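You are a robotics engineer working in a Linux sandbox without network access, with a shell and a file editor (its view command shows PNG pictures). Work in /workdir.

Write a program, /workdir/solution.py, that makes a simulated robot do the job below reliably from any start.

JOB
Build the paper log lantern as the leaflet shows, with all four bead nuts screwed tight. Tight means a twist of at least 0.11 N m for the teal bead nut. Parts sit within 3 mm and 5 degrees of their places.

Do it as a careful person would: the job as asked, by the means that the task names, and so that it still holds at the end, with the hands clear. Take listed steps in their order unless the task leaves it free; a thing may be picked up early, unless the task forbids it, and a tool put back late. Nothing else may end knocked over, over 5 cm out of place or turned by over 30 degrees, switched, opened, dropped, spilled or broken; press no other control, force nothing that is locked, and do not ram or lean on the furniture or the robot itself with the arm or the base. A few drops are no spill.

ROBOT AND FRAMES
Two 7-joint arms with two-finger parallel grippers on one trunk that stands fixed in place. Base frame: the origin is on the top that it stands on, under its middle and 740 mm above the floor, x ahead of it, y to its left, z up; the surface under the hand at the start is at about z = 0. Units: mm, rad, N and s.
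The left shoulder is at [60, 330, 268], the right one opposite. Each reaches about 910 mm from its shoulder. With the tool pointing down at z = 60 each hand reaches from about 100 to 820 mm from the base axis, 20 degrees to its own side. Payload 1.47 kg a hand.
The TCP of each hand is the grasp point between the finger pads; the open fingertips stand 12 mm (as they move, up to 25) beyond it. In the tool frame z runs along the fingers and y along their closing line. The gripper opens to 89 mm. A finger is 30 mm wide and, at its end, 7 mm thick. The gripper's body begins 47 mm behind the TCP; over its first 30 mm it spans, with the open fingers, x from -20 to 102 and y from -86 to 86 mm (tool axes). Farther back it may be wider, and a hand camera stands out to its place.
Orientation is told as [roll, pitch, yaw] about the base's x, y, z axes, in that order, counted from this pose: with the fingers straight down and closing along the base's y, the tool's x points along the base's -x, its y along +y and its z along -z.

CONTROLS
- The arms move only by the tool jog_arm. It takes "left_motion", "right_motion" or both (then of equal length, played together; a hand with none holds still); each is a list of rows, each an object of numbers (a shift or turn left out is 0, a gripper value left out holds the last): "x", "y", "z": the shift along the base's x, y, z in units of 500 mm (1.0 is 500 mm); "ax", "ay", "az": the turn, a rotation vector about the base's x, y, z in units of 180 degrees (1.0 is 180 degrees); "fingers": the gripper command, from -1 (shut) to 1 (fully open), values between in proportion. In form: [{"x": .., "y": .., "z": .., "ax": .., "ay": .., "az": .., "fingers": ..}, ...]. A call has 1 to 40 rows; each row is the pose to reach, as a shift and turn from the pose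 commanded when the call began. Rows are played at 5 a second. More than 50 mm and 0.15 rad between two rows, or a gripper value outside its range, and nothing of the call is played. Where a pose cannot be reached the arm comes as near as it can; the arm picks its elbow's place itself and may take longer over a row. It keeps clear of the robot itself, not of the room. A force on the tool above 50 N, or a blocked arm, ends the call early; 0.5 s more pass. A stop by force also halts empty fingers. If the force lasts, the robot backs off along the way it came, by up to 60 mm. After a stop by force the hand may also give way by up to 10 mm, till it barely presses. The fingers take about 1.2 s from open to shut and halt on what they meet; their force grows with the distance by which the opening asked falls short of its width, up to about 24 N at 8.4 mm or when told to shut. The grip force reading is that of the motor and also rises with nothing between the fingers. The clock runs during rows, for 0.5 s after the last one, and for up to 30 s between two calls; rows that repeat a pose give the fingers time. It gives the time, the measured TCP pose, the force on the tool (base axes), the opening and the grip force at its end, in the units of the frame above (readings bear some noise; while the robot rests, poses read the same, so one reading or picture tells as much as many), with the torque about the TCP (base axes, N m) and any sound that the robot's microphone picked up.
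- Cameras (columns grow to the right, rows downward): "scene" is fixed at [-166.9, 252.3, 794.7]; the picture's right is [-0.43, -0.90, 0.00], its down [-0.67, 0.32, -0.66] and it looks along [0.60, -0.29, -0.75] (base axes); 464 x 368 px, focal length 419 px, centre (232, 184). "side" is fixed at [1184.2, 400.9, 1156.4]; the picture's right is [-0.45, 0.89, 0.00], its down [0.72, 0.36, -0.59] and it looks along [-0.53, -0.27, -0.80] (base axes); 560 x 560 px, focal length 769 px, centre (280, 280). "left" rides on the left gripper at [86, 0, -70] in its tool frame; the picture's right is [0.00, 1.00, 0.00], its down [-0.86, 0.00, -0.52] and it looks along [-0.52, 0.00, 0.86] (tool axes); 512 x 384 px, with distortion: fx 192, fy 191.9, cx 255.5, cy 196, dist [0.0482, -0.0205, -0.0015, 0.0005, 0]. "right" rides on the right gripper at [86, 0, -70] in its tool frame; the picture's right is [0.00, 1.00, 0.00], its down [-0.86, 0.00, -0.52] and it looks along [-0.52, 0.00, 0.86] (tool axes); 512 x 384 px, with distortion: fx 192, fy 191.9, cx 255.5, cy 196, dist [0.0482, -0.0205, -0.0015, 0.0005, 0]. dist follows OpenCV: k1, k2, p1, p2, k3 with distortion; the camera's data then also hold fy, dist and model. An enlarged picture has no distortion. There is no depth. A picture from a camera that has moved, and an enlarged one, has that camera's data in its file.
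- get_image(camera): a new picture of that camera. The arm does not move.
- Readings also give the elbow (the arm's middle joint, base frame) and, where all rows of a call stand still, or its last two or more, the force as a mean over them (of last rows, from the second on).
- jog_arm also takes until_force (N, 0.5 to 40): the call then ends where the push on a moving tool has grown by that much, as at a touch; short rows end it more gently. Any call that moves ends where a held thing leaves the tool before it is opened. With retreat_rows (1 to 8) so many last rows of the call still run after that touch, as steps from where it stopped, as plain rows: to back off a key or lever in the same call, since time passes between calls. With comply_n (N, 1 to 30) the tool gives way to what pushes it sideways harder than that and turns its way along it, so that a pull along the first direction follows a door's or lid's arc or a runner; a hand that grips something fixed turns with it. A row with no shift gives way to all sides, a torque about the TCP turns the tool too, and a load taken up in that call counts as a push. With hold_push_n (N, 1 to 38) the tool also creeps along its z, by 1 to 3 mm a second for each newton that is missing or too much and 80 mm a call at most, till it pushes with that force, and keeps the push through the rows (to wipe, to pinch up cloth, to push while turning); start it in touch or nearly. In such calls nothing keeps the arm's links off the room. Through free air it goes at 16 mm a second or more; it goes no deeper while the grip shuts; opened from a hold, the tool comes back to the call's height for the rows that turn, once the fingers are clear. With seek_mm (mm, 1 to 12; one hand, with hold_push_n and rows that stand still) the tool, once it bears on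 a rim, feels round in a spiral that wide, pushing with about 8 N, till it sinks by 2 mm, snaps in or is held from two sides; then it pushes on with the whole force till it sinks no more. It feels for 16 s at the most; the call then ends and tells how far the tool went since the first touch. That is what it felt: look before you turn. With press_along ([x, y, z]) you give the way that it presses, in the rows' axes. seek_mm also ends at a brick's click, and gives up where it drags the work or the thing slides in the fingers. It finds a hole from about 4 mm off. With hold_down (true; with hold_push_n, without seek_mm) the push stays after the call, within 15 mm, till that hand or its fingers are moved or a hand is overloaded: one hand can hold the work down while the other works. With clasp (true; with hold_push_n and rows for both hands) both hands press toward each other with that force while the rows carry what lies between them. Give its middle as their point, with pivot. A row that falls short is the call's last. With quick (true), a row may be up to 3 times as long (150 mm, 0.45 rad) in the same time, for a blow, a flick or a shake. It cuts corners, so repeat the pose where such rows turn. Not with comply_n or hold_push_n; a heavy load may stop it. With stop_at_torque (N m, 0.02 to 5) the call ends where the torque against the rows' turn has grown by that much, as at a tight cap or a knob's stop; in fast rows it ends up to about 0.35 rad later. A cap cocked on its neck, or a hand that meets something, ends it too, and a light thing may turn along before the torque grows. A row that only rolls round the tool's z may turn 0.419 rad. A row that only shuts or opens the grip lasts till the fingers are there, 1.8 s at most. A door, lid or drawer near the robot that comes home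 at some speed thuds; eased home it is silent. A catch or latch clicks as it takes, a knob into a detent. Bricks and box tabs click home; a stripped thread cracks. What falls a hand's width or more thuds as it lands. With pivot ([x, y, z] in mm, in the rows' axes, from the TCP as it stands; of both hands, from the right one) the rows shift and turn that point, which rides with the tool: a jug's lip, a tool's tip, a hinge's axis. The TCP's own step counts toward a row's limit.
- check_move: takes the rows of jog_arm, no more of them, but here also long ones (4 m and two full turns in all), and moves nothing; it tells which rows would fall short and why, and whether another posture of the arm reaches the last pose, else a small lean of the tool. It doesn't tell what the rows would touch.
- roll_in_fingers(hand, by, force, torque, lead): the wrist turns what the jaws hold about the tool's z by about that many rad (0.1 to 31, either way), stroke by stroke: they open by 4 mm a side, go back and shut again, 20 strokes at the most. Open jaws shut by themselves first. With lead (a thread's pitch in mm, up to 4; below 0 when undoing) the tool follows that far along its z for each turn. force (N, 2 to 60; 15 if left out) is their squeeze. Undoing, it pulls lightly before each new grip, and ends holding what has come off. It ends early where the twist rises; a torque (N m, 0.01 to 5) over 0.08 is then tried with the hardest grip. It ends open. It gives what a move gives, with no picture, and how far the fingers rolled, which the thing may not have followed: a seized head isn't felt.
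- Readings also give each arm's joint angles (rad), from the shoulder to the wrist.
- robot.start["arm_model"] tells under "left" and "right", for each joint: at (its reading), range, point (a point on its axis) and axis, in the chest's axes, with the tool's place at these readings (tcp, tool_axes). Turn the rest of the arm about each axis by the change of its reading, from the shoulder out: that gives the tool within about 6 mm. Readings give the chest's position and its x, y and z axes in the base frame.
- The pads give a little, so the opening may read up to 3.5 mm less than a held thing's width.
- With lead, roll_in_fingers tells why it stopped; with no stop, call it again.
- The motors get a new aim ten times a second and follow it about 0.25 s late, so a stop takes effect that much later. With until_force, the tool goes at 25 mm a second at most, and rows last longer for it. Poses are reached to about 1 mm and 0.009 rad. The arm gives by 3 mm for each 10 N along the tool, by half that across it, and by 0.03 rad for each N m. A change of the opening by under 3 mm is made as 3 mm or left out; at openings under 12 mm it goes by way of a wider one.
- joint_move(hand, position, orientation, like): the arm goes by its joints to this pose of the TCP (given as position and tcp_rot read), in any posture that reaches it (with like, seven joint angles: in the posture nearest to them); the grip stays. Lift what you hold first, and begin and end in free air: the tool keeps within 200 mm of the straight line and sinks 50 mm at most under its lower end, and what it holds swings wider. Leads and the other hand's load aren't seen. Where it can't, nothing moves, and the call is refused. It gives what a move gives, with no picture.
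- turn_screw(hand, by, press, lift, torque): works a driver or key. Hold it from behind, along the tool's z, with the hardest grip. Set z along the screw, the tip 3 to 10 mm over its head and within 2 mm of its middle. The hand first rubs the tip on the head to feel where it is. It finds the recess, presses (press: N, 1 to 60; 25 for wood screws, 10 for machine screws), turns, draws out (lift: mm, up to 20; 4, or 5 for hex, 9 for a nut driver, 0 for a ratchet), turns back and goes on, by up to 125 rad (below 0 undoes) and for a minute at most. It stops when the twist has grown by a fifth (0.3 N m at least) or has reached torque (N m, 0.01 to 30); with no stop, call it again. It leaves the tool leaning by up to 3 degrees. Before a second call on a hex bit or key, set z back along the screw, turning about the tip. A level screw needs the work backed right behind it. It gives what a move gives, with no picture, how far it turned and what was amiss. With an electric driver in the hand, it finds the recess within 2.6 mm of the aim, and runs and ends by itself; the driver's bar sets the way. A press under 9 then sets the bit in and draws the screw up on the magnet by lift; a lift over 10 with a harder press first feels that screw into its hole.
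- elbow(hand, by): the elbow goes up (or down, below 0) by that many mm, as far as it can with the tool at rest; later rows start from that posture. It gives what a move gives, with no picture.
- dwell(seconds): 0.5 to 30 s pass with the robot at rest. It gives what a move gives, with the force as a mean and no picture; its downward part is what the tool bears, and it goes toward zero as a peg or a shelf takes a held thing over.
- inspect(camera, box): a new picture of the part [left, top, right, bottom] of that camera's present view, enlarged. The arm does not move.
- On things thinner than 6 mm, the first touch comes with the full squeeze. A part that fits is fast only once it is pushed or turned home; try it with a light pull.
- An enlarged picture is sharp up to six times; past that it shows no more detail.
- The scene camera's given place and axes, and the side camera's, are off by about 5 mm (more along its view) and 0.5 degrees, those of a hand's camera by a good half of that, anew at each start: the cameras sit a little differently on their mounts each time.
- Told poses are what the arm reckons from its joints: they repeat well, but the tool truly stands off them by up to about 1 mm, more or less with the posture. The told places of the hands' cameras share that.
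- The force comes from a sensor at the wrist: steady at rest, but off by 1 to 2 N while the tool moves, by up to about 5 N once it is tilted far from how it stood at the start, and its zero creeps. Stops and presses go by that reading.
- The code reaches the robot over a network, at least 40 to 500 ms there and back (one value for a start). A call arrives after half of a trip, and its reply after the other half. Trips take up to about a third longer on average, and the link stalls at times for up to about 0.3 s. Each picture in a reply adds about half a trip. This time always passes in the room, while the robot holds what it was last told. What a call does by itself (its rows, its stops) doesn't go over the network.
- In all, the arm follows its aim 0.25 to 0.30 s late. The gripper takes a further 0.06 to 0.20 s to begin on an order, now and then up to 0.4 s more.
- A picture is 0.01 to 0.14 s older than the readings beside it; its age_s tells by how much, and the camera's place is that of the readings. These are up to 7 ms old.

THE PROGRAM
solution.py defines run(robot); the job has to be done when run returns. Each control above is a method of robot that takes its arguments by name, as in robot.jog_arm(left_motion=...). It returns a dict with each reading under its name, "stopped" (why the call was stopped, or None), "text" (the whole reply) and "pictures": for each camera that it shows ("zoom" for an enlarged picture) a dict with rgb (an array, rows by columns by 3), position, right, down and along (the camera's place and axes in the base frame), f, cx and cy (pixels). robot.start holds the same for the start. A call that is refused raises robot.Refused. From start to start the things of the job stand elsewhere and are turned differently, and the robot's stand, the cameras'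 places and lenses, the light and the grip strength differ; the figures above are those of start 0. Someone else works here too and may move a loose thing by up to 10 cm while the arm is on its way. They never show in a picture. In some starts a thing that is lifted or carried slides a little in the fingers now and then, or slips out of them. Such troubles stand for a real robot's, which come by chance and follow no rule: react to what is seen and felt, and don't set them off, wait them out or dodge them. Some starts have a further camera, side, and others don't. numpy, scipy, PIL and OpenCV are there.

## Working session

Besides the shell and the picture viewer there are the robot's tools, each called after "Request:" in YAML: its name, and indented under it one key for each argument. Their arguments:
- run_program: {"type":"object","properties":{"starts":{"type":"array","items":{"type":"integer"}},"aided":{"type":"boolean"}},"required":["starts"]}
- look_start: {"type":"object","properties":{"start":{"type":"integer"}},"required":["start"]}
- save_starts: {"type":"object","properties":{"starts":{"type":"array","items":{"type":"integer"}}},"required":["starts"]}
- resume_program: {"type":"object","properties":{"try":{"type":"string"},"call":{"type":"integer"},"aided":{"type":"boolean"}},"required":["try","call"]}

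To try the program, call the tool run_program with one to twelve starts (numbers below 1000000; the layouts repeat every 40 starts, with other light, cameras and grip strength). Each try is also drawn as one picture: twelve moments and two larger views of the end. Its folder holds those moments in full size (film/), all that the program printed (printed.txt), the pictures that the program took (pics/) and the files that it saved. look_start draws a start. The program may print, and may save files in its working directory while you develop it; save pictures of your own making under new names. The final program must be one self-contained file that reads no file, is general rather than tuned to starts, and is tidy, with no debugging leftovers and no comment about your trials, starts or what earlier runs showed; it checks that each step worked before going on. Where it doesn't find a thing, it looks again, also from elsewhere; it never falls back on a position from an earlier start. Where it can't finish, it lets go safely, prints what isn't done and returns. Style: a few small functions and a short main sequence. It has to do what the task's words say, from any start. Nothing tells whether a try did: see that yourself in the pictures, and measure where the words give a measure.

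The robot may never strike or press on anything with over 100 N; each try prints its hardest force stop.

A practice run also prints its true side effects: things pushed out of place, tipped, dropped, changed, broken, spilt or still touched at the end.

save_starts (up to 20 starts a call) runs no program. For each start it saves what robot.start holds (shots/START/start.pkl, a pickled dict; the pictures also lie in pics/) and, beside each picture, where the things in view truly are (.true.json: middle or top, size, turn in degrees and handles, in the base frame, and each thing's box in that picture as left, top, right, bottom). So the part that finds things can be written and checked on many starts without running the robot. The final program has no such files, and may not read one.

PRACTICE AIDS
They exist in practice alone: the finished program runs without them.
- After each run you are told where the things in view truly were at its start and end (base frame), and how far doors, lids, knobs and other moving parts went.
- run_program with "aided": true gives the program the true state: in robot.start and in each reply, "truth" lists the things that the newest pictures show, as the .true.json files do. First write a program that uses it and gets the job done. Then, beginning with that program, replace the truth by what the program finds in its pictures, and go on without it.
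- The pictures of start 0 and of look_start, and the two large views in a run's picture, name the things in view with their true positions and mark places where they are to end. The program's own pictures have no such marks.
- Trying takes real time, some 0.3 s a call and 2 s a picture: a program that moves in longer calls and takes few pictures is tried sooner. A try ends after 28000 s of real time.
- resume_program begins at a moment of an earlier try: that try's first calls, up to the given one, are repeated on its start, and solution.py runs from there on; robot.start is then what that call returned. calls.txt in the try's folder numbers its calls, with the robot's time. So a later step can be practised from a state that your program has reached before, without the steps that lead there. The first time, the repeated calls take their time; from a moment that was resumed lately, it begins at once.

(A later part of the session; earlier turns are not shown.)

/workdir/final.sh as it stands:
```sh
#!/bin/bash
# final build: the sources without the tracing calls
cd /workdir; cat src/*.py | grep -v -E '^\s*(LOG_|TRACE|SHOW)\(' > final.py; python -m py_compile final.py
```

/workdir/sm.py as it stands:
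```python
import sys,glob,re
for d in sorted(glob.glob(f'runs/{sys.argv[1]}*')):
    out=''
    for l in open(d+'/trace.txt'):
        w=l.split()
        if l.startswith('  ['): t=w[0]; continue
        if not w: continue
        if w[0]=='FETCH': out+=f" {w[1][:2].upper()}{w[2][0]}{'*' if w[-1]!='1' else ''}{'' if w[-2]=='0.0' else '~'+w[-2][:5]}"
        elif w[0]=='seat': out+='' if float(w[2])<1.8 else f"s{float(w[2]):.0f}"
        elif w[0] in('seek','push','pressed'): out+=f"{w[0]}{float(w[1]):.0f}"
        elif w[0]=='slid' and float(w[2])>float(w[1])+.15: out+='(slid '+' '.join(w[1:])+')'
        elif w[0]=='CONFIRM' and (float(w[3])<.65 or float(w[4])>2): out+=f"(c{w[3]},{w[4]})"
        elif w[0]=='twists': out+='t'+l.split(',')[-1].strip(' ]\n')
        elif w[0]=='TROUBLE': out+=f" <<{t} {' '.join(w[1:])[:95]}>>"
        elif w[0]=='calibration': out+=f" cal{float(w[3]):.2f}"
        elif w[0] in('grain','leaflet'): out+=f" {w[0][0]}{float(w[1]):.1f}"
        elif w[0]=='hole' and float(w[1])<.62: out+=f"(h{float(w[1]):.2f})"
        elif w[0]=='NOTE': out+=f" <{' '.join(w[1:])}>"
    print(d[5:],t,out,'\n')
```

Request:
run_program:
  starts: [76,113,179,121,125,128,131,138,143,150,156,158]
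  aided: true

```text
start 76: the program ran to its end; ended at 1299 s after 687 calls; force stops 0; side effects: none; picture: runs/038_start76/film.png
truly, at the start (base frame, mm): lantern base middle [458.0, 125.0, 48.0], turned 23.0 degrees; battery tea light middle [595.0, -136.0, 18.0], turned 129.0 degrees; red card shade middle [379.0, -182.0, 30.0], turned -61.0 degrees; gold paper log middle [574.0, 70.0, 8.0], turned -91.0 degrees; gold paper log middle [663.0, -30.0, 8.0], turned 142.0 degrees; brown paper log middle [288.0, 118.0, 8.0], turned -107.0 degrees; brown paper log middle [107.0, -190.0, 8.0], turned -73.0 degrees; gold paper log middle [806.0, 5.0, 8.0], turned -82.0 degrees; gold paper log middle [658.0, 218.0, 8.0], turned -15.0 degrees; brown paper log middle [272.0, -64.0, 8.0], turned 7.0 degrees; brown paper log middle [213.0, 191.0, 8.0], turned 90.0 degrees; lantern top frame middle [458.0, -52.0, 30.0], turned -172.0 degrees; teal bead nut middle [706.0, -115.0, 11.0], turned -132.0 degrees; teal bead nut middle [670.0, -196.0, 11.0], turned 0.0 degrees; teal bead nut middle [537.0, -158.0, 11.0], turned 98.0 degrees; teal bead nut middle [208.0, 88.0, 11.0], turned -4.0 degrees
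truly, at the end (base frame, mm): lantern base middle [453.0, 125.0, 48.0], turned 19.0 degrees; battery tea light middle [453.0, 124.0, 32.0], turned 162.0 degrees; red card shade middle [453.0, 125.0, 44.0], turned -43.0 degrees; gold paper log middle [438.0, 169.0, 22.0], turned 18.0 degrees; gold paper log middle [468.0, 80.0, 22.0], turned -162.0 degrees; brown paper log middle [408.0, 110.0, 38.0], turned -71.0 degrees; brown paper log middle [497.0, 140.0, 70.0], turned -72.0 degrees; gold paper log middle [467.0, 80.0, 54.0], turned -162.0 degrees; gold paper log middle [437.0, 169.0, 54.0], turned 18.0 degrees; brown paper log middle [408.0, 110.0, 70.0], turned 108.0 degrees; brown paper log middle [497.0, 139.0, 38.0], turned 109.0 degrees; lantern top frame middle [453.0, 125.0, 108.0], turned -162.0 degrees; teal bead nut middle [393.0, 154.0, 95.0], turned -119.0 degrees; teal bead nut middle [423.0, 65.0, 95.0], turned 77.0 degrees; teal bead nut middle [482.0, 184.0, 95.0], turned -54.0 degrees; teal bead nut middle [512.0, 95.0, 95.0], turned -49.0 degrees
the lantern is built

start 113: the program ran to its end; ended at 1369 s after 766 calls; force stops 0; side effects: none; picture: runs/038_start113/film.png
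truly, at the start (base frame, mm): lantern base middle [234.0, 333.0, 48.0], turned -44.0 degrees; battery tea light middle [274.0, 518.0, 18.0], turned -23.0 degrees; red card shade middle [267.0, -59.0, 30.0], turned 79.0 degrees; gold paper log middle [459.0, 352.0, 8.0], turned 142.0 degrees; gold paper log middle [607.0, 418.0, 8.0], turned -115.0 degrees; brown paper log middle [243.0, 157.0, 8.0], turned -36.0 degrees; brown paper log middle [156.0, 158.0, 8.0], turned -31.0 degrees; gold paper log middle [658.0, 297.0, 8.0], turned 64.0 degrees; gold paper log middle [536.0, 232.0, 8.0], turned 93.0 degrees; brown paper log middle [94.0, 138.0, 8.0], turned -52.0 degrees; brown paper log middle [61.0, 60.0, 8.0], turned 150.0 degrees; lantern top frame middle [414.0, 152.0, 30.0], turned -135.0 degrees; teal bead nut middle [312.0, 227.0, 11.0], turned 82.0 degrees; teal bead nut middle [395.0, 22.0, 11.0], turned -122.0 degrees; teal bead nut middle [327.0, 28.0, 11.0], turned -135.0 degrees; teal bead nut middle [91.0, -59.0, 11.0], turned -86.0 degrees
truly, at the end (base frame, mm): lantern base middle [450.0, 531.0, 48.0], turned -37.0 degrees; battery tea light middle [451.0, 531.0, 32.0], turned -74.0 degrees; red card shade middle [451.0, 532.0, 44.0], turned 162.0 degrees; gold paper log middle [479.0, 569.0, 54.0], turned 143.0 degrees; gold paper log middle [422.0, 494.0, 22.0], turned -37.0 degrees; brown paper log middle [488.0, 504.0, 70.0], turned 53.0 degrees; brown paper log middle [488.0, 503.0, 38.0], turned 53.0 degrees; gold paper log middle [422.0, 494.0, 54.0], turned 143.0 degrees; gold paper log middle [479.0, 568.0, 22.0], turned 143.0 degrees; brown paper log middle [413.0, 560.0, 38.0], turned 53.0 degrees; brown paper log middle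 [413.0, 559.0, 70.0], turned -127.0 degrees; lantern top frame middle [451.0, 531.0, 108.0], turned -37.0 degrees; teal bead nut middle [460.0, 466.0, 95.0], turned 89.0 degrees; teal bead nut middle [516.0, 541.0, 95.0], turned -124.0 degrees; teal bead nut middle [385.0, 522.0, 95.0], turned -141.0 degrees; teal bead nut middle [441.0, 597.0, 95.0], turned 7.0 degrees
trouble: the fingers did not shut on the brown log
the lantern is built

start 179: the program ran to its end; ended at 1493 s after 773 calls; force stops 0; side effects: none; picture: runs/038_start179/film.png
truly, at the start (base frame, mm): lantern base middle [453.0, 126.0, 48.0], turned 179.0 degrees; battery tea light middle [577.0, -128.0, 18.0], turned 10.0 degrees; red card shade middle [334.0, -171.0, 30.0], turned 46.0 degrees; gold paper log middle [532.0, -46.0, 8.0], turned 6.0 degrees; gold paper log middle [799.0, 12.0, 8.0], turned -17.0 degrees; brown paper log middle [332.0, 9.0, 8.0], turned -92.0 degrees; brown paper log middle [286.0, 34.0, 8.0], turned -84.0 degrees; gold paper log middle [670.0, -108.0, 8.0], turned 114.0 degrees; gold paper log middle [594.0, 86.0, 8.0], turned -131.0 degrees; brown paper log middle [182.0, -28.0, 8.0], turned -49.0 degrees; brown paper log middle [217.0, 214.0, 8.0], turned 27.0 degrees; lantern top frame middle [457.0, -151.0, 30.0], turned -178.0 degrees; teal bead nut middle [687.0, 4.0, 11.0], turned -40.0 degrees; teal bead nut middle [676.0, 205.0, 11.0], turned 15.0 degrees; teal bead nut middle [90.0, 77.0, 11.0], turned -146.0 degrees; teal bead nut middle [317.0, -94.0, 11.0], turned 92.0 degrees
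truly, at the end (base frame, mm): lantern base middle [453.0, 130.0, 48.0], turned 179.0 degrees; red card shade middle [453.0, 130.0, 44.0], turned 91.0 degrees; gold paper log middle [453.0, 83.0, 22.0], turned -1.0 degrees; gold paper log middle [453.0, 83.0, 54.0], turned -1.0 degrees; brown paper log middle [406.0, 131.0, 70.0], turned -91.0 degrees; brown paper log middle [500.0, 129.0, 38.0], turned -90.0 degrees; gold paper log middle [454.0, 177.0, 54.0], turned 179.0 degrees; gold paper log middle [453.0, 177.0, 22.0], turned 180.0 degrees; brown paper log middle [406.0, 130.0, 38.0], turned -91.0 degrees; brown paper log middle [500.0, 130.0, 70.0], turned -91.0 degrees; lantern top frame middle [454.0, 130.0, 108.0], turned 179.0 degrees; teal bead nut middle [500.0, 82.0, 95.0], turned -105.0 degrees; teal bead nut middle [407.0, 177.0, 95.0], turned 51.0 degrees; teal bead nut middle [501.0, 176.0, 95.0], turned -75.0 degrees; teal bead nut middle [406.0, 83.0, 95.0], turned 65.0 degrees; leaflet middle [458.0, -346.0, 133.0], turned -179.0 degrees
trouble: the brown log lies otherwise than it seemed
trouble: the top frame is gone from its place
the lantern is built

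start 121: the program ran to its end; ended at 1500 s after 837 calls; force stops 0; side effects: none; picture: runs/038_start121/film.png
truly, at the start (base frame, mm): lantern base middle [252.0, 265.0, 48.0], turned 79.0 degrees; battery tea light middle [348.0, 429.0, 18.0], turned -81.0 degrees; red card shade middle [230.0, 122.0, 30.0], turned 86.0 degrees; gold paper log middle [277.0, 372.0, 8.0], turned -4.0 degrees; gold paper log middle [234.0, 413.0, 8.0], turned 0.0 degrees; brown paper log middle [282.0, -45.0, 8.0], turned -73.0 degrees; brown paper log middle [327.0, 59.0, 8.0], turned 8.0 degrees; gold paper log middle [180.0, 491.0, 8.0], turned -22.0 degrees; gold paper log middle [237.0, 621.0, 8.0], turned -162.0 degrees; brown paper log middle [458.0, -98.0, 8.0], turned -136.0 degrees; brown paper log middle [73.0, 91.0, 8.0], turned -82.0 degrees; lantern top frame middle [415.0, 239.0, 30.0], turned -86.0 degrees; teal bead nut middle [489.0, 529.0, 11.0], turned 42.0 degrees; teal bead nut middle [449.0, 382.0, 11.0], turned -34.0 degrees; teal bead nut middle [354.0, -49.0, 11.0], turned 179.0 degrees; teal bead nut middle [426.0, 46.0, 11.0], turned -102.0 degrees
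truly, at the end (base frame, mm): lantern base middle [406.0, 640.0, 48.0], turned 157.0 degrees; battery tea light middle [406.0, 640.0, 32.0], turned -43.0 degrees; red card shade middle [406.0, 640.0, 44.0], turned -176.0 degrees; gold paper log middle [424.0, 683.0, 22.0], turned -23.0 degrees; gold paper log middle [388.0, 597.0, 54.0], turned -23.0 degrees; brown paper log middle [363.0, 658.0, 38.0], turned 67.0 degrees; brown paper log middle [449.0, 622.0, 70.0], turned -113.0 degrees; gold paper log middle [424.0, 683.0, 54.0], turned -23.0 degrees; gold paper log middle [388.0, 596.0, 22.0], turned 157.0 degrees; brown paper log middle [450.0, 622.0, 38.0], turned 67.0 degrees; lantern top frame middle [405.0, 639.0, 108.0], turned -23.0 degrees; teal bead nut middle [381.0, 701.0, 95.0], turned 123.0 degrees; teal bead nut middle [468.0, 665.0, 95.0], turned 9.0 degrees; teal bead nut middle [345.0, 615.0, 95.0], turned -83.0 degrees; teal bead nut middle [431.0, 578.0, 95.0], turned -59.0 degrees
the lantern is built

start 125: the program ran to its end; ended at 1271 s after 753 calls; force stops 0; side effects: none; picture: runs/038_start125/film.png
truly, at the start (base frame, mm): lantern base middle [303.0, 203.0, 48.0], turned 59.0 degrees; battery tea light middle [549.0, 267.0, 18.0], turned -68.0 degrees; red card shade middle [277.0, -61.0, 30.0], turned 40.0 degrees; gold paper log middle [364.0, 339.0, 8.0], turned -35.0 degrees; gold paper log middle [610.0, 413.0, 8.0], turned -45.0 degrees; brown paper log middle [254.0, 46.0, 8.0], turned -41.0 degrees; brown paper log middle [62.0, 208.0, 8.0], turned 27.0 degrees; gold paper log middle [647.0, 245.0, 8.0], turned 47.0 degrees; gold paper log middle [445.0, 328.0, 8.0], turned 136.0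 degrees; brown paper log middle [111.0, 110.0, 8.0], turned 13.0 degrees; brown paper log middle [156.0, -42.0, 8.0], turned -55.0 degrees; lantern top frame middle [414.0, 81.0, 30.0], turned -135.0 degrees; teal bead nut middle [476.0, 235.0, 11.0], turned 163.0 degrees; teal bead nut middle [488.0, 398.0, 11.0], turned -135.0 degrees; teal bead nut middle [230.0, -10.0, 11.0], turned -24.0 degrees; teal bead nut middle [60.0, -64.0, 11.0], turned 53.0 degrees
truly, at the end (base frame, mm): lantern base middle [294.0, 206.0, 48.0], turned 48.0 degrees; red card shade middle [295.0, 206.0, 44.0], turned 43.0 degrees; gold paper log middle [329.0, 175.0, 54.0], turned -133.0 degrees; gold paper log middle [329.0, 174.0, 22.0], turned -133.0 degrees; brown paper log middle [325.0, 241.0, 38.0], turned -42.0 degrees; brown paper log middle [325.0, 241.0, 70.0], turned -42.0 degrees; gold paper log middle [260.0, 238.0, 22.0], turned 48.0 degrees; gold paper log middle [259.0, 237.0, 54.0], turned 48.0 degrees; brown paper log middle [262.0, 172.0, 70.0], turned -42.0 degrees; brown paper log middle [263.0, 172.0, 38.0], turned -42.0 degrees; lantern top frame middle [294.0, 207.0, 108.0], turned -132.0 degrees; teal bead nut middle [297.0, 140.0, 95.0], turned 142.0 degrees; teal bead nut middle [291.0, 273.0, 95.0], turned 170.0 degrees; teal bead nut middle [228.0, 203.0, 95.0], turned -48.0 degrees; teal bead nut middle [361.0, 209.0, 95.0], turned 110.0 degrees
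trouble: the shade is not where it was seen
trouble: the shade is out of this hand's reach
trouble: the arm did not get to its place (stopped (right hand): the held thing left the tool; the commanded pose is now the measured one)
the lantern is built

start 128: the program ran to its end; ended at 1218 s after 718 calls; force stops 0; side effects: none; picture: runs/038_start128/film.png
truly, at the start (base frame, mm): lantern base middle [272.0, -150.0, 48.0], turned -90.0 degrees; battery tea light middle [146.0, -118.0, 18.0], turned -28.0 degrees; red card shade middle [557.0, -455.0, 30.0], turned 6.0 degrees; gold paper log middle [320.0, 2.0, 8.0], turned 77.0 degrees; gold paper log middle [414.0, 105.0, 8.0], turned -106.0 degrees; brown paper log middle [276.0, -506.0, 8.0], turned -176.0 degrees; brown paper log middle [296.0, -306.0, 8.0], turned 17.0 degrees; gold paper log middle [197.0, 39.0, 8.0], turned -89.0 degrees; gold paper log middle [517.0, 74.0, 8.0], turned 87.0 degrees; brown paper log middle [234.0, -375.0, 8.0], turned 5.0 degrees; brown paper log middle [225.0, -434.0, 8.0], turned -16.0 degrees; lantern top frame middle [437.0, -87.0, 30.0], turned 7.0 degrees; teal bead nut middle [256.0, 116.0, 11.0], turned 90.0 degrees; teal bead nut middle [138.0, 52.0, 11.0], turned 113.0 degrees; teal bead nut middle [366.0, -406.0, 11.0], turned -24.0 degrees; teal bead nut middle [491.0, -314.0, 11.0], turned -53.0 degrees
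truly, at the end (base frame, mm): lantern base middle [255.0, -138.0, 48.0], turned -81.0 degrees; battery tea light middle [255.0, -137.0, 32.0], turned -5.0 degrees; red card shade middle [254.0, -137.0, 44.0], turned 43.0 degrees; gold paper log middle [208.0, -145.0, 54.0], turned 99.0 degrees; gold paper log middle [301.0, -130.0, 54.0], turned -81.0 degrees; brown paper log middle [247.0, -91.0, 38.0], turned -171.0 degrees; brown paper log middle [262.0, -184.0, 38.0], turned 9.0 degrees; gold paper log middle [208.0, -145.0, 22.0], turned -81.0 degrees; gold paper log middle [300.0, -130.0, 22.0], turned 99.0 degrees; brown paper log middle [247.0, -91.0, 70.0], turned 9.0 degrees; brown paper log middle [262.0, -184.0, 70.0], turned 9.0 degrees; lantern top frame middle [254.0, -137.0, 108.0], turned 99.0 degrees; teal bead nut middle [201.0, -99.0, 95.0], turned 74.0 degrees; teal bead nut middle [216.0, -192.0, 95.0], turned 73.0 degrees; teal bead nut middle [293.0, -84.0, 95.0], turned 38.0 degrees; teal bead nut middle [309.0, -177.0, 95.0], turned -44.0 degrees
trouble: the fingers did not shut on the tea light
the lantern is built

start 131: the program ran to its end; ended at 1601 s after 870 calls; force stops 0; side effects: none; picture: runs/038_start131/film.png
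truly, at the start (base frame, mm): lantern base middle [222.0, -121.0, 48.0], turned -93.0 degrees; battery tea light middle [367.0, -234.0, 18.0], turned 85.0 degrees; red card shade middle [443.0, -234.0, 30.0], turned -74.0 degrees; gold paper log middle [219.0, 29.0, 8.0], turned -4.0 degrees; gold paper log middle [301.0, 106.0, 8.0], turned -31.0 degrees; brown paper log middle [236.0, -224.0, 8.0], turned 3.0 degrees; brown paper log middle [226.0, -270.0, 8.0], turned 0.0 degrees; gold paper log middle [70.0, 152.0, 8.0], turned -86.0 degrees; gold paper log middle [433.0, 83.0, 8.0], turned -76.0 degrees; brown paper log middle [409.0, -356.0, 8.0], turned -32.0 degrees; brown paper log middle [178.0, -455.0, 8.0], turned 145.0 degrees; lantern top frame middle [385.0, -100.0, 30.0], turned -90.0 degrees; teal bead nut middle [388.0, 213.0, 11.0], turned -120.0 degrees; teal bead nut middle [140.0, 197.0, 11.0], turned -153.0 degrees; teal bead nut middle [192.0, -337.0, 11.0], turned -31.0 degrees; teal bead nut middle [285.0, -328.0, 11.0], turned 111.0 degrees
truly, at the end (base frame, mm): lantern base middle [226.0, -115.0, 48.0], turned -102.0 degrees; battery tea light middle [226.0, -115.0, 32.0], turned 119.0 degrees; red card shade middle [227.0, -115.0, 44.0], turned -42.0 degrees; gold paper log middle [180.0, -105.0, 22.0], turned -102.0 degrees; gold paper log middle [180.0, -105.0, 54.0], turned -102.0 degrees; brown paper log middle [235.0, -69.0, 38.0], turned -12.0 degrees; brown paper log middle [216.0, -160.0, 70.0], turned -12.0 degrees; gold paper log middle [271.0, -125.0, 54.0], turned -102.0 degrees; gold paper log middle [272.0, -125.0, 22.0], turned -103.0 degrees; brown paper log middle [215.0, -161.0, 38.0], turned -12.0 degrees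; brown paper log middle [236.0, -69.0, 70.0], turned 168.0 degrees; lantern top frame middle [225.0, -115.0, 108.0], turned -102.0 degrees; teal bead nut middle [262.0, -171.0, 95.0], turned -49.0 degrees; teal bead nut middle [282.0, -79.0, 95.0], turned -45.0 degrees; teal bead nut middle [170.0, -151.0, 95.0], turned -45.0 degrees; teal bead nut middle [190.0, -59.0, 95.0], turned 142.0 degrees
trouble: the hand did not get to its place (stopped in row 5 (right hand): the held thing left the tool; the commanded pose is now the measured one)
trouble: the arm did not get to its place (stopped (right hand): the held thing left the tool; the commanded pose is now the measured one)
trouble: the bead nut lies otherwise than it seemed
trouble: the bead nut lies otherwise than it seemed
trouble: the bead nut lies otherwise than it seemed
the lantern is built

start 138: the program ran to its end; ended at 1658 s after 844 calls; force stops 0; side effects: none; picture: runs/038_start138/film.png
truly, at the start (base frame, mm): lantern base middle [258.0, 238.0, 48.0], turned -134.0 degrees; battery tea light middle [426.0, 261.0, 18.0], turned 119.0 degrees; red card shade middle [301.0, -1.0, 30.0], turned 27.0 degrees; gold paper log middle [324.0, 391.0, 8.0], turned -157.0 degrees; gold paper log middle [595.0, 405.0, 8.0], turned 140.0 degrees; brown paper log middle [151.0, 182.0, 8.0], turned -52.0 degrees; brown paper log middle [95.0, 154.0, 8.0], turned -37.0 degrees; gold paper log middle [490.0, 379.0, 8.0], turned 79.0 degrees; gold paper log middle [331.0, 571.0, 8.0], turned 93.0 degrees; brown paper log middle [96.0, 38.0, 8.0], turned -50.0 degrees; brown paper log middle [92.0, -105.0, 8.0], turned 100.0 degrees; lantern top frame middle [378.0, 117.0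, 30.0], turned -135.0 degrees; teal bead nut middle [395.0, 343.0, 11.0], turned -92.0 degrees; teal bead nut middle [476.0, 233.0, 11.0], turned -67.0 degrees; teal bead nut middle [20.0, 119.0, 11.0], turned -20.0 degrees; teal bead nut middle [266.0, 73.0, 11.0], turned -142.0 degrees
truly, at the end (base frame, mm): lantern base middle [493.0, 595.0, 48.0], turned -97.0 degrees; battery tea light middle [493.0, 596.0, 32.0], turned 157.0 degrees; red card shade middle [493.0, 596.0, 44.0], turned 109.0 degrees; gold paper log middle [539.0, 590.0, 54.0], turned -97.0 degrees; gold paper log middle [445.0, 602.0, 22.0], turned 83.0 degrees; brown paper log middle [487.0, 549.0, 70.0], turned -7.0 degrees; brown paper log middle [498.0, 643.0, 38.0], turned -7.0 degrees; gold paper log middle [446.0, 601.0, 54.0], turned 83.0 degrees; gold paper log middle [539.0, 590.0, 22.0], turned 83.0 degrees; brown paper log middle [498.0, 643.0, 70.0], turned -7.0 degrees; brown paper log middle [487.0, 549.0, 38.0], turned 174.0 degrees; lantern top frame middle [492.0, 596.0, 108.0], turned -97.0 degrees; teal bead nut middle [534.0, 543.0, 95.0], turned -105.0 degrees; teal bead nut middle [451.0, 648.0, 95.0], turned 165.0 degrees; teal bead nut middle [545.0, 637.0, 95.0], turned 53.0 degrees; teal bead nut middle [440.0, 554.0, 95.0], turned -139.0 degrees
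trouble: the fingers did not shut on the gold log
trouble: the arm did not get to its place (stopped (right hand): the held thing left the tool; the commanded pose is now the measured one)
trouble: the bead nut lies otherwise than it seemed
the lantern is built

start 143: the program ran to its end; ended at 1707 s after 865 calls; force stops 0; side effects: none; picture: runs/038_start143/film.png
truly, at the start (base frame, mm): lantern base middle [226.0, 263.0, 48.0], turned -89.0 degrees; battery tea light middle [335.0, 428.0, 18.0], turned -52.0 degrees; red card shade middle [516.0, -40.0, 30.0], turned 106.0 degrees; gold paper log middle [180.0, 405.0, 8.0], turned -36.0 degrees; gold paper log middle [443.0, 355.0, 8.0], turned -5.0 degrees; brown paper log middle [287.0, 150.0, 8.0], turned 8.0 degrees; brown paper log middle [275.0, 91.0, 8.0], turned 1.0 degrees; gold paper log middle [459.0, 611.0, 8.0], turned -167.0 degrees; gold paper log middle [251.0, 542.0, 8.0], turned 109.0 degrees; brown paper log middle [120.0, 162.0, 8.0], turned 88.0 degrees; brown paper log middle [374.0, 31.0, 8.0], turned 82.0 degrees; lantern top frame middle [444.0, 252.0, 30.0], turned -94.0 degrees; teal bead nut middle [444.0, 410.0, 11.0], turned 15.0 degrees; teal bead nut middle [450.0, 478.0, 11.0], turned 23.0 degrees; teal bead nut middle [339.0, -156.0, 11.0], turned -168.0 degrees; teal bead nut middle [340.0, -90.0, 11.0], turned 44.0 degrees
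truly, at the end (base frame, mm): lantern base middle [454.0, -217.0, 48.0], turned 152.0 degrees; red card shade middle [454.0, -216.0, 44.0], turned 93.0 degrees; gold paper log middle [432.0, -258.0, 54.0], turned -28.0 degrees; gold paper log middle [476.0, -175.0, 22.0], turned -29.0 degrees; brown paper log middle [412.0, -195.0, 38.0], turned -119.0 degrees; brown paper log middle [413.0, -194.0, 70.0], turned -118.0 degrees; gold paper log middle [476.0, -175.0, 54.0], turned 152.0 degrees; gold paper log middle [431.0, -258.0, 22.0], turned -28.0 degrees; brown paper log middle [495.0, -239.0, 70.0], turned 62.0 degrees; brown paper log middle [496.0, -239.0, 38.0], turned 61.0 degrees; lantern top frame middle [455.0, -216.0, 108.0], turned -28.0 degrees; teal bead nut middle [434.0, -153.0, 95.0], turned -18.0 degrees; teal bead nut middle [473.0, -280.0, 95.0], turned -34.0 degrees; teal bead nut middle [390.0, -236.0, 95.0], turned 147.0 degrees; teal bead nut middle [517.0, -197.0, 95.0], turned 53.0 degrees
trouble: the hand did not get to its place (stopped in row 6 (left hand): the force on the tool changed by as much as was asked; the commanded pose now lies on the row's line, as far along as the tool got)
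trouble: the hand did not get to its place (stopped in row 10 (right hand): the held thing left the tool; the commanded pose is now the measured one)
trouble: the top frame has shifted in the fingers
the lantern is built

start 150: the program ran to its end; ended at 1406 s after 777 calls; force stops 0; side effects: none; picture: runs/038_start150/film.png
truly, at the start (base frame, mm): lantern base middle [469.0, 18.0, 48.0], turned 174.0 degrees; battery tea light middle [828.0, -43.0, 18.0], turned 139.0 degrees; red card shade middle [176.0, -77.0, 30.0], turned 124.0 degrees; gold paper log middle [655.0, -179.0, 8.0], turned -26.0 degrees; gold paper log middle [616.0, -112.0, 8.0], turned 178.0 degrees; brown paper log middle [103.0, 36.0, 8.0], turned 87.0 degrees; brown paper log middle [289.0, 119.0, 8.0], turned -105.0 degrees; gold paper log middle [665.0, 95.0, 8.0], turned 123.0 degrees; gold paper log middle [784.0, 74.0, 8.0], turned 72.0 degrees; brown paper log middle [457.0, 164.0, 8.0], turned -150.0 degrees; brown paper log middle [211.0, 126.0, 8.0], turned -112.0 degrees; lantern top frame middle [442.0, -135.0, 30.0], turned 180.0 degrees; teal bead nut middle [769.0, -37.0, 11.0], turned -65.0 degrees; teal bead nut middle [652.0, -19.0, 11.0], turned -10.0 degrees; teal bead nut middle [345.0, -105.0, 11.0], turned 91.0 degrees; teal bead nut middle [255.0, -143.0, 11.0], turned 26.0 degrees
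truly, at the end (base frame, mm): lantern base middle [458.0, 8.0, 48.0], turned 163.0 degrees; battery tea light middle [459.0, 8.0, 32.0], turned 92.0 degrees; red card shade middle [459.0, 9.0, 44.0], turned 166.0 degrees; gold paper log middle [472.0, 53.0, 22.0], turned -17.0 degrees; gold paper log middle [444.0, -36.0, 54.0], turned 163.0 degrees; brown paper log middle [414.0, 23.0, 70.0], turned 72.0 degrees; brown paper log middle [413.0, 22.0, 38.0], turned -107.0 degrees; gold paper log middle [443.0, -37.0, 22.0], turned 163.0 degrees; gold paper log middle [472.0, 54.0, 54.0], turned -17.0 degrees; brown paper log middle [502.0, -6.0, 38.0], turned -107.0 degrees; brown paper log middle [503.0, -6.0, 70.0], turned -108.0 degrees; lantern top frame middle [457.0, 8.0, 108.0], turned 163.0 degrees; teal bead nut middle [427.0, 67.0, 95.0], turned -68.0 degrees; teal bead nut middle [399.0, -22.0, 95.0], turned 22.0 degrees; teal bead nut middle [489.0, -51.0, 95.0], turned 86.0 degrees; teal bead nut middle [517.0, 39.0, 95.0], turned 27.0 degrees
trouble: the fingers did not shut on the gold log
trouble: the gold log is out of this hand's reach
trouble: the hand did not get to its place (stopped in row 7 (right hand): the held thing left the tool; the commanded pose is now the measured one)
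trouble: the hand did not get to its place (stopped in row 5 (right hand): the held thing left the tool; the commanded pose is now the measured one)
the lantern is built

start 156: the program ran to its end; ended at 1328 s after 695 calls; force stops 0; side effects: none; picture: runs/038_start156/film.png
truly, at the start (base frame, mm): lantern base middle [458.0, 124.0, 48.0], turned 23.0 degrees; battery tea light middle [595.0, -136.0, 18.0], turned 129.0 degrees; red card shade middle [379.0, -182.0, 30.0], turned -61.0 degrees; gold paper log middle [574.0, 70.0, 8.0], turned -91.0 degrees; gold paper log middle [663.0, -31.0, 8.0], turned 142.0 degrees; brown paper log middle [288.0, 118.0, 8.0], turned -107.0 degrees; brown paper log middle [107.0, -190.0, 8.0], turned -73.0 degrees; gold paper log middle [806.0, 5.0, 8.0], turned -82.0 degrees; gold paper log middle [659.0, 218.0, 8.0], turned -15.0 degrees; brown paper log middle [272.0, -64.0, 8.0], turned 7.0 degrees; brown paper log middle [213.0, 191.0, 8.0], turned 90.0 degrees; lantern top frame middle [458.0, -52.0, 30.0], turned -172.0 degrees; teal bead nut middle [706.0, -115.0, 11.0], turned -132.0 degrees; teal bead nut middle [670.0, -197.0, 11.0], turned 0.0 degrees; teal bead nut middle [537.0, -158.0, 11.0], turned 98.0 degrees; teal bead nut middle [208.0, 88.0, 11.0], turned -4.0 degrees
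truly, at the end (base frame, mm): lantern base middle [464.0, 116.0, 48.0], turned 15.0 degrees; battery tea light middle [464.0, 116.0, 32.0], turned 159.0 degrees; red card shade middle [465.0, 116.0, 44.0], turned -31.0 degrees; gold paper log middle [477.0, 71.0, 22.0], turned 16.0 degrees; gold paper log middle [452.0, 161.0, 22.0], turned -165.0 degrees; brown paper log middle [419.0, 103.0, 38.0], turned -75.0 degrees; brown paper log middle [510.0, 128.0, 70.0], turned -74.0 degrees; gold paper log middle [477.0, 71.0, 54.0], turned -165.0 degrees; gold paper log middle [452.0, 162.0, 54.0], turned 15.0 degrees; brown paper log middle [419.0, 104.0, 70.0], turned 105.0 degrees; brown paper log middle [510.0, 128.0, 38.0], turned 105.0 degrees; lantern top frame middle [465.0, 117.0, 108.0], turned -165.0 degrees; teal bead nut middle [522.0, 83.0, 95.0], turned -138.0 degrees; teal bead nut middle [432.0, 58.0, 95.0], turned 66.0 degrees; teal bead nut middle [497.0, 174.0, 95.0], turned -61.0 degrees; teal bead nut middle [407.0, 149.0, 95.0], turned -50.0 degrees
the lantern is built

start 158: the program ran to its end; ended at 1304 s after 753 calls; force stops 0; side effects: none; picture: runs/038_start158/film.png
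truly, at the start (base frame, mm): lantern base middle [298.0, -267.0, 48.0], turned -45.0 degrees; battery tea light middle [125.0, 102.0, 18.0], turned 41.0 degrees; red card shade middle [487.0, -229.0, 30.0], turned 41.0 degrees; gold paper log middle [170.0, -190.0, 8.0], turned -131.0 degrees; gold paper log middle [318.0, -80.0, 8.0], turned 45.0 degrees; brown paper log middle [231.0, -478.0, 8.0], turned -69.0 degrees; brown paper log middle [622.0, -295.0, 8.0], turned -166.0 degrees; gold paper log middle [188.0, -48.0, 8.0], turned 35.0 degrees; gold paper log middle [310.0, 40.0, 8.0], turned 117.0 degrees; brown paper log middle [541.0, -388.0, 8.0], turned -31.0 degrees; brown paper log middle [414.0, -425.0, 8.0], turned -77.0 degrees; lantern top frame middle [410.0, -131.0, 30.0], turned -38.0 degrees; teal bead nut middle [281.0, -61.0, 11.0], turned -37.0 degrees; teal bead nut middle [186.0, 41.0, 11.0], turned -20.0 degrees; teal bead nut middle [568.0, -567.0, 11.0], turned -41.0 degrees; teal bead nut middle [448.0, -570.0, 11.0], turned 110.0 degrees
truly, at the end (base frame, mm): lantern base middle [385.0, -692.0, 48.0], turned -132.0 degrees; battery tea light middle [386.0, -693.0, 32.0], turned -75.0 degrees; red card shade middle [386.0, -693.0, 44.0], turned -15.0 degrees; gold paper log middle [420.0, -723.0, 54.0], turned 48.0 degrees; gold paper log middle [350.0, -661.0, 54.0], turned -132.0 degrees; brown paper log middle [416.0, -657.0, 70.0], turned -42.0 degrees; brown paper log middle [416.0, -657.0, 38.0], turned 139.0 degrees; gold paper log middle [420.0, -724.0, 22.0], turned -132.0 degrees; gold paper log middle [350.0, -662.0, 22.0], turned 49.0 degrees; brown paper log middle [354.0, -727.0, 70.0], turned -42.0 degrees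; brown paper log middle [354.0, -727.0, 38.0], turned -42.0 degrees; lantern top frame middle [385.0, -692.0, 108.0], turned -132.0 degrees; teal bead nut middle [452.0, -688.0, 95.0], turned 145.0 degrees; teal bead nut middle [381.0, -626.0, 95.0], turned -42.0 degrees; teal bead nut middle [389.0, -759.0, 95.0], turned -128.0 degrees; teal bead nut middle [319.0, -696.0, 95.0], turned 39.0 degrees
trouble: the shade is not where it was seen
the lantern is built
```

```bash
cd /workdir && python sm.py 038
```

```text
038_start113 [1369.3]  l8.5 cal0.87 cal0.89 LIls3seek-0 g0.4 SHl GOl GOl BRr* BRl BRr* BRl GOl GOl BRl <<[599.9] the fingers did not shut on the brown log>> BRl BRl* BRl FRl NUls4seek-1t0.24 NUls5seek-1t0.21 NUls5seek-0t0.27 NUl(slid 0.74 0.93 [1.6 0.1 1.5])t0.21 

038_start121 [1500.0]  l7.7 cal0.80 cal0.77 LIl g2.1 SHl GOl GOl* GOl BRl BRl GOl* GOl GOl* GOl BRl BRr* BRl FRl NUlt0.24 NUlt0.22 NUlt0.27 NUlt0.2 

038_start125 [1270.8]  l8.4 cal0.85 cal0.82 LIls3seek-0 g2.2 SHl <<[156.1] the shade is not where it was seen>> SHl <<[163.7] the shade is out of this hand's reach>> SHr GOl(slid 0.72 1.0 [-0.3 0.1 -2.6]) GOl BRl BRl GOl GOl BRr BRr* BRr FRr NUr <<[604.4] the arm did not get to its place (stopped (right hand): the held thing left the tool; the comma>>(c0.04,3.0)(c0.02,2.8)(c0.04,5.2) NUlt0.22 NUls4seek-0t0.2 NUrs3seek-1t0.23 NUl* NUls3seek-1t0.19 

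038_start128 [1217.7]  l6.7 cal0.82 cal0.87 LIl <<[121.0] the fingers did not shut on the tea light>> LIl g0.4 SHrs4seek-4 GOr GOr BRl BRr GOr GOr BRr* BRr BRr* BRr FRr NUrs5seek-0t0.23 NUrs5seek-0t0.25 NUrs4seek-1t0.23 NUrs4seek-0t0.22 

038_start131 [1601.0]  l7.7 cal0.81 cal0.85 LIrs4seek0 g0.5 SHr GOrs18push0 GOr BRr BRl GOl GOr* <<[403.9] the hand did not get to its place (stopped in row 5 (right hand): the held thing left the tool;>>(c0.45,2.9) GOr* GOr BRl* BRl BRr* BRrs14push1 FRr NUr <<[746.2] the arm did not get to its place (stopped (right hand): the held thing left the tool; the comma>>(c0.24,4.0)(c0.13,1.9)(c0.13,1.2) NUr <<[783.5] the bead nut lies otherwise than it seemed>> NUls5seek-1t0.23 NUl*~1.57 <<[967.4] the bead nut lies otherwise than it seemed>> NUl*~2.18 NUl <<[1024.9] the bead nut lies otherwise than it seemed>> NUl*~1.57 NUlt0.21 NUl* NUl(slid 0.83 1.0 [0.6 0.4 1.2])t0.23 NUr* NUr(slid 0.79 0.97 [ 0.5 -0.9 1.3])s5seek-0t0.2 

038_start138 [1658.1]  l8.4 cal0.84 cal0.84 LIl g2.1 SHl GOl GOl BRl BRr* BRls18push0 GOl <<[521.3] the fingers did not shut on the gold log>> GOls18seek-11 GOl BRr* BRl BRl* BRl FRl NUls3seek-1t0.2 NUls3seek-1t0.19 NUls5seek0t0.21 NUr* <<[1404.4] the arm did not get to its place (stopped (right hand): the held thing left the tool; the comma>>(c0.11,3.4)(c0.11,2.8)(c0.04,1.0) NUl <<[1437.5] the bead nut lies otherwise than it seemed>> NUl*~2.18 NUls5seek-1t0.24 

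038_start143 [1706.8]  l8.4 cal0.84 cal0.87 LIl g0.3 SHl <<[217.1] the hand did not get to its place (stopped in row 6 (left hand): the force on the tool changed >> SHl GOl GOl* GOrs19seek-11 BRr BRr GOl GOr* <<[615.7] the hand did not get to its place (stopped in row 10 (right hand): the held thing left the tool>>(c0.51,1.9) GOr* GOr BRr BRr* BRr FRl <<[907.2] the top frame has shifted in the fingers>> FRl NUrs3seek0t0.21 NUrs3seek-0t0.2 NUls4seek-4t0.24 NUl* NUrs4seek-1t0.22 

038_start150 [1406.1]  l6.6 cal0.84 cal0.87 LIr* LIr g0.4 SHl GOl GOr BRr BRr GOr <<[365.1] the fingers did not shut on the gold log>> GOr <<[371.9] the gold log is out of this hand's reach>> GOr* GOr GOr* <<[473.7] the hand did not get to its place (stopped in row 7 (right hand): the held thing left the tool;>>(c0.39,2.7) GOr BRr BRr* BRrs18push0 FRr NUr <<[724.1] the hand did not get to its place (stopped in row 5 (right hand): the held thing left the tool;>>(c0.24,1.9)(c0.22,3.3)(c0.13,1.5) NUls4seek-1t0.17 NUlt0.2 NUlt0.22 NUl* NUls2t0.22 

038_start156 [1328.0]  l7.5 cal0.83 cal0.88 LIr g2.3 SHr GOr GOr BRr BRr GOl GOl* GOl BRl BRl* BRl FRl NUlt0.25 NUr(slid 0.39 0.88 [-0.9 0. 3.3])s5seek-0t0.24 NUrt0.21 NUrs4seek-1t0.22 

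038_start158 [1303.9]  l8.0 cal0.87 cal0.86 LIr g0.3 SHr <<[181.1] the shade is not where it was seen>> SHr GOr GOr BRr BRr GOr GOl* GOr BRr BRr* BRr FRrs16seek-0 NUrs4seek-0t0.24 NUrs3t0.2 NUrt0.23 NUrs3seek-1t0.29 

038_start179 [1493.1]  l3.3 cal0.85 cal0.89 LIr g2.2 SHl GOl GOl BRl(c0.51,3.3) BRl* BRl GOr GOl* GOl BRl* <<[612.5] the brown log lies otherwise than it seemed>> BRl(c0.48,3.2) BRr FRr* FRr <<[790.0] the top frame is gone from its place>> FRr NUrt0.16 NUrs4seek-0t0.2 NUls4seek-0t0.28 NUl* NUls4seek-0t0.24 

038_start76 [1298.6]  l7.0 cal0.82 cal0.86 LIr g2.0 SHr GOr GOr BRr BRr GOl GOl* GOl BRl BRl* BRl FRl NUlt0.22 NUrs3seek-0t0.2 NUrs4seek-0t0.2 NUrt0.27 
```

```bash
cd /workdir && for s in 113 128 138 150; do echo == $s; grep -B7 -A1 'TROUBLE the fingers did not' runs/038_start$s/trace.txt | cut -c1-330; done
```

```text
== 113
  [591.6] l jog_arm 2 rows to [0. 0. 0.] f=None  ->  p=[246.0, 156.5, 176.9] r=[0.002, 0.0, 2.487] F=[0.0, -0.2, 0.1] M=[0.04, 0.0, 0.01] w=29.2/0.2 
  [593.0] l jog_arm 4 rows to [ -0.   0. -80.] f=None  ->  p=[245.7, 157.1, 96.9] r=[0.002, -0.002, 2.487] F=[-0.1, -0.5, 0.5] M=[0.09, -0.02, 0.02] w=29.2/0.1 
  #55 locate brown share=1.00 at [242.5 157.4  -0. ] yaw=144.3 moved [ 2.87  0.93 -0.  ] [-0.   0.   1.8]
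  [594.4] l jog_arm 2 rows to [ -2.8   1.  -30. ] f=None  ->  p=[243.2, 157.0, 66.7] r=[0.001, -0.003, 2.518] F=[-0.1, -0.1, -0.2] M=[0.01, -0.03, 0.02] w=29.2/0.2 
  [597.0] l jog_arm 10 rows to [  0.   0. -40.] f=None {'until_force': 5} ->  p=[243.0, 157.7, 26.3] r=[0.002, -0.004, 2.517] F=[-0.1, -0.1, 0.1] M=[0.02, -0.01, 0.01] w=28.9/0.1 
  [598.4] l jog_arm 2 rows to [0. 0. 0.] f=None  ->  p=[243.0, 157.7, 26.3] r=[0.002, -0.004, 2.517] F=[-0.1, -0.1, 0.1] M=[0.02, -0.01, 0.01] w=8.1/0.1 
  [599.9] l jog_arm 2 rows to [0. 0. 0.] f=None  ->  p=[243.0, 157.7, 26.3] r=[0.002, -0.004, 2.517] F=[-0.2, -0.1, 0.1] M=[0.03, -0.02, 0.01] w=27.9/0.1 
TROUBLE the fingers did not shut on the brown log
   TRUTH [('paper log', [220.0, 67.0, 8.0], -45.0, 0), ('top frame', [414.0, 152.0, 30.0], -135.0, 0), (' bead nut', [312.0, 227.0, 11.0], 82.0, 0), (' bead nut', [327.0, 28.0, 11.0], -135.0, 0)]
== 128
  [112.6] l jog_arm 2 rows to [0. 0. 0.] f=None  ->  p=[145.2, -118.1, 180.7] r=[0.002, 0.0, 1.311] F=[-0.3, 0.0, 0.1] M=[0.0, -0.04, -0.01] w=50.2/0.0 
  [114.0] l jog_arm 4 rows to [ -0.  -0. -80.] f=None  ->  p=[144.4, -117.9, 100.5] r=[0.003, 0.0, 1.311] F=[0.2, 0.3, -0.1] M=[-0.05, 0.04, -0.01] w=50.2/0.0 
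  #7 locate light share=0.99 at [ 146.1 -116.9   -0. ] yaw=0.0 moved [ 1.65  1.05 -0.  ] [-0.  0.  0.]
  [115.2] l jog_arm 2 rows to [  1.7   1.1 -30. ] f=None  ->  p=[146.4, -116.5, 70.5] r=[0.002, 0.0, 1.313] F=[-0.4, 0.3, -0.1] M=[-0.04, -0.06, -0.01] w=50.2/0.1 
  [118.0] l jog_arm 11 rows to [  0.   0. -40.] f=None {'until_force': 5} ->  p=[146.5, -116.6, 30.4] r=[0.002, 0.0, 1.311] F=[-0.1, 0.2, 0.0] M=[-0.03, -0.02, 0.01] w=50.2/0.0 
  [119.4] l jog_arm 2 rows to [0. 0. 0.] f=None  ->  p=[146.5, -116.6, 30.4] r=[0.002, 0.0, 1.312] F=[0.0, 0.2, 0.0] M=[-0.03, 0.0, 0.0] w=28.1/0.0 
  [121.0] l jog_arm 2 rows to [0. 0. 0.] f=None  ->  p=[146.5, -116.6, 30.4] r=[0.002, 0.0, 1.312] F=[0.0, 0.1, -0.1] M=[-0.02, -0.01, 0.01] w=50.2/0.0 
TROUBLE the fingers did not shut on the tea light
   TRUTH [('tern base', [272.0, -150.0, 48.0], -90.0, 0), ('tea light', [101.0, -56.0, 18.0], -30.0, 0), ('paper log', [197.0, 39.0, 8.0], -89.0, 0), (' bead nut', [138.0, 52.0, 11.0], 113.0, 0)]
== 138
  [511.7] l jog_arm 2 rows to [0. 0. 0.] f=None  ->  p=[491.8, 381.6, 176.9] r=[0.0, -0.004, 1.44] F=[-0.8, -0.2, 0.5] M=[0.03, -0.13, 0.01] w=29.2/0.0 
  [513.3] l jog_arm 4 rows to [  0.   0. -80.] f=None  ->  p=[491.6, 381.9, 96.4] r=[0.002, -0.004, 1.438] F=[-0.7, 0.0, 0.3] M=[0.01, -0.12, 0.01] w=29.2/0.1 
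  #39 locate gold share=1.00 at [490.2 379.1  -0. ] yaw=78.9 moved [-2.63  1.13 -0.  ] [-0.   0.  -3.6]
  [515.0] l jog_arm 2 rows to [ -1.5  -2.5 -30. ] f=None  ->  p=[489.9, 378.8, 67.0] r=[0.002, -0.004, 1.38] F=[-1.0, 0.2, 0.3] M=[-0.02, -0.16, 0.0] w=29.2/0.1 
  [518.1] l jog_arm 11 rows to [  0.   0. -40.] f=None {'until_force': 5} ->  p=[490.2, 378.7, 27.0] r=[0.002, -0.004, 1.38] F=[-0.9, 0.0, 0.2] M=[0.01, -0.15, 0.0] w=29.2/0.0 
  [519.7] l jog_arm 2 rows to [0. 0. 0.] f=None  ->  p=[490.2, 378.9, 26.9] r=[0.002, -0.004, 1.38] F=[-0.8, -0.1, 0.2] M=[0.02, -0.14, 0.0] w=8.4/0.1 
  [521.3] l jog_arm 2 rows to [0. 0. 0.] f=None  ->  p=[490.2, 378.9, 26.8] r=[0.002, -0.004, 1.38] F=[-1.0, -0.1, 0.2] M=[0.02, -0.16, 0.0] w=28.4/0.1 
TROUBLE the fingers did not shut on the gold log
   TRUTH [('paper log', [324.0, 391.0, 8.0], -157.0, 0), ('paper log', [548.0, 361.0, 8.0], 65.0, 0), ('paper log', [493.0, 550.0, 38.0], -179.0, 0), (' bead nut', [395.0, 343.0, 11.0], -92.0, 0), (' bead nut', [476.0, 233.0, 11.0], -67.0, 0)]
== 150
  [356.2] r jog_arm 2 rows to [0. 0. 0.] f=None  ->  p=[615.1, -113.7, 176.8] r=[0.0, 0.0, -3.14] F=[0.3, 0.2, 0.6] M=[-0.02, 0.06, -0.01] w=28.8/0.0 
  [357.7] r jog_arm 4 rows to [  0.   0. -80.] f=None  ->  p=[614.9, -114.2, 96.3] r=[0.0, -0.002, -3.142] F=[0.3, 0.1, 0.5] M=[-0.01, 0.06, -0.01] w=28.8/0.0 
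  #46 locate gold share=0.99 at [ 616.2 -113.3   -0. ] yaw=-2.0 moved [ 0.96  0.62 -0.  ] [-0. -0. -2.]
  [359.2] r jog_arm 2 rows to [  1.    0.6 -30. ] f=None  ->  p=[616.6, -113.1, 67.4] r=[0.0, 0.002, 3.105] F=[0.5, 0.2, 1.0] M=[-0.02, 0.08, -0.01] w=28.8/0.0 
  [362.1] r jog_arm 11 rows to [  0.   0. -40.] f=None {'until_force': 5} ->  p=[616.4, -113.5, 26.6] r=[0.0, 0.0, 3.105] F=[0.2, 0.0, 0.6] M=[0.01, 0.03, 0.0] w=28.8/0.2 
  [363.6] r jog_arm 2 rows to [0. 0. 0.] f=None  ->  p=[616.3, -113.6, 26.5] r=[0.0, 0.0, 3.105] F=[0.2, 0.1, 0.6] M=[-0.01, 0.04, -0.01] w=7.9/0.1 
  [365.1] r jog_arm 2 rows to [0. 0. 0.] f=None  ->  p=[616.3, -113.6, 26.4] r=[0.0, 0.0, 3.105] F=[0.3, 0.1, 0.6] M=[0.0, 0.05, -0.01] w=28.1/0.1 
TROUBLE the fingers did not shut on the gold log
   TRUTH [('tern base', [469.0, 18.0, 48.0], 174.0, 0), ('tea light', [469.0, 17.0, 32.0], 103.0, 0), ('ard shade', [470.0, 17.0, 44.0], 177.0, 0), ('paper log', [650.0, -48.0, 8.0], 179.0, 0), ('paper log', [463.0, -30.0, 22.0], 174.0, 0), ('paper log', [515.0, 12.0, 38.0], -96.0, 0), ('top frame', [442.0, -135.0, 30.0], 180.0,
```

```bash
cd /workdir && ./final.sh && python - <<'E'
import ast,collections
s=open('final.py').read(); t=ast.parse(s)
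loads=collections.Counter([n.id for n in ast.walk(t) if isinstance(n,ast.Name) and isinstance(n.ctx,ast.Load)]+[n.attr for n in ast.walk(t) if isinstance(n,ast.Attribute) and isinstance(n.ctx,ast.Load)])
for n in ast.walk(t):
    if isinstance(n,(ast.FunctionDef,ast.ClassDef)) and not loads[n.name]: print('unused def',n.name)
    if isinstance(n,ast.Attribute) and isinstance(n.ctx,ast.Store) and not loads[n.attr]: print('unused attr',n.attr)
for n in t.body:
    if isinstance(n,ast.Assign):
        for x in ast.walk(n.targets[0]):
            if isinstance(x,ast.Name) and not loads[x.id]: print('unused const',x.id)
for f in ast.walk(t):
    if isinstance(f,ast.FunctionDef):
        L={n.id for n in ast.walk(f) if isinstance(n,ast.Name) and isinstance(n.ctx,ast.Load)}
        S={n.id for n in ast.walk(f) if isinstance(n,ast.Name) and isinstance(n.ctx,ast.Store)}|{a.arg for a in f.args.args}
        if S-L-{'_','self'}: print(f.name,S-L-{'_','self'})
print(sorted([(f.end_lineno-f.lineno+1,f.name) for f in ast.walk(t) if isinstance(f,ast.FunctionDef)])[-8:])
E
grep -n -i -E 'truth|open\(|pickle|trial|start [0-9]|debug|LOG_\(|SHOW|TRACE' final.py; grep -h -o -i -E "'[a-z ]*(sound|heard|microphone)[a-z ]*': '[^']*'" runs/03[48]*/trace.txt | sort | uniq -c; grep -l -i crack runs/*/trace.txt runs/*/calls.txt 2>/dev/null | head
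```

```text
unused def run
unused def __init__
unused def __init__
unused def __init__
unused def __init__
unused def __init__
unused def __init__
find_base {'score'}
[(20, 'choose'), (20, 'edge_profiles'), (20, 'note'), (22, 'screw'), (26, 'fit'), (26, 'spot'), (28, 'pick'), (32, 'insert')]
255:    starts tells where each view shows the shape; spread, how far it may be from there along and about its axes.
314:        """The colour of each cell against the table's, and whether the view shows the cell."""
330:        """The cells whose nearest colour is one of the named, and the cells that the view shows."""
347:    """The places, with their scores, where a view shows the colour and size of a kind of part."""
351:    if rounding:        # these may show a hole
931:    """Where on the table a view shows parts of a kind, with the scores. On the frame only clear ones count."""
1035:    """Where a view shows a part that lies flat, and the share of its outline that fits."""
1046:    """A log's place, the share that fits, and its roll, told by where its holes show dark; on its side they don't."""
1068:    if part.kind == "nut" and roll in (0, np.pi):       # upside down, it shows its hole
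1086:def lantern_edges(stack, shown):
1087:    """The pieces, in the base's frame, of the base under a stack and of the parts shown on it."""
1090:        [apply(part.T, piece) for part in shown for piece in SOLIDS[part.kind] + MARKS[part.kind][4:]]
1448:    """Where the hand's camera shows the part of a step in its place, or so much higher; None if it does not."""
      6 'heard': 'thud'
```

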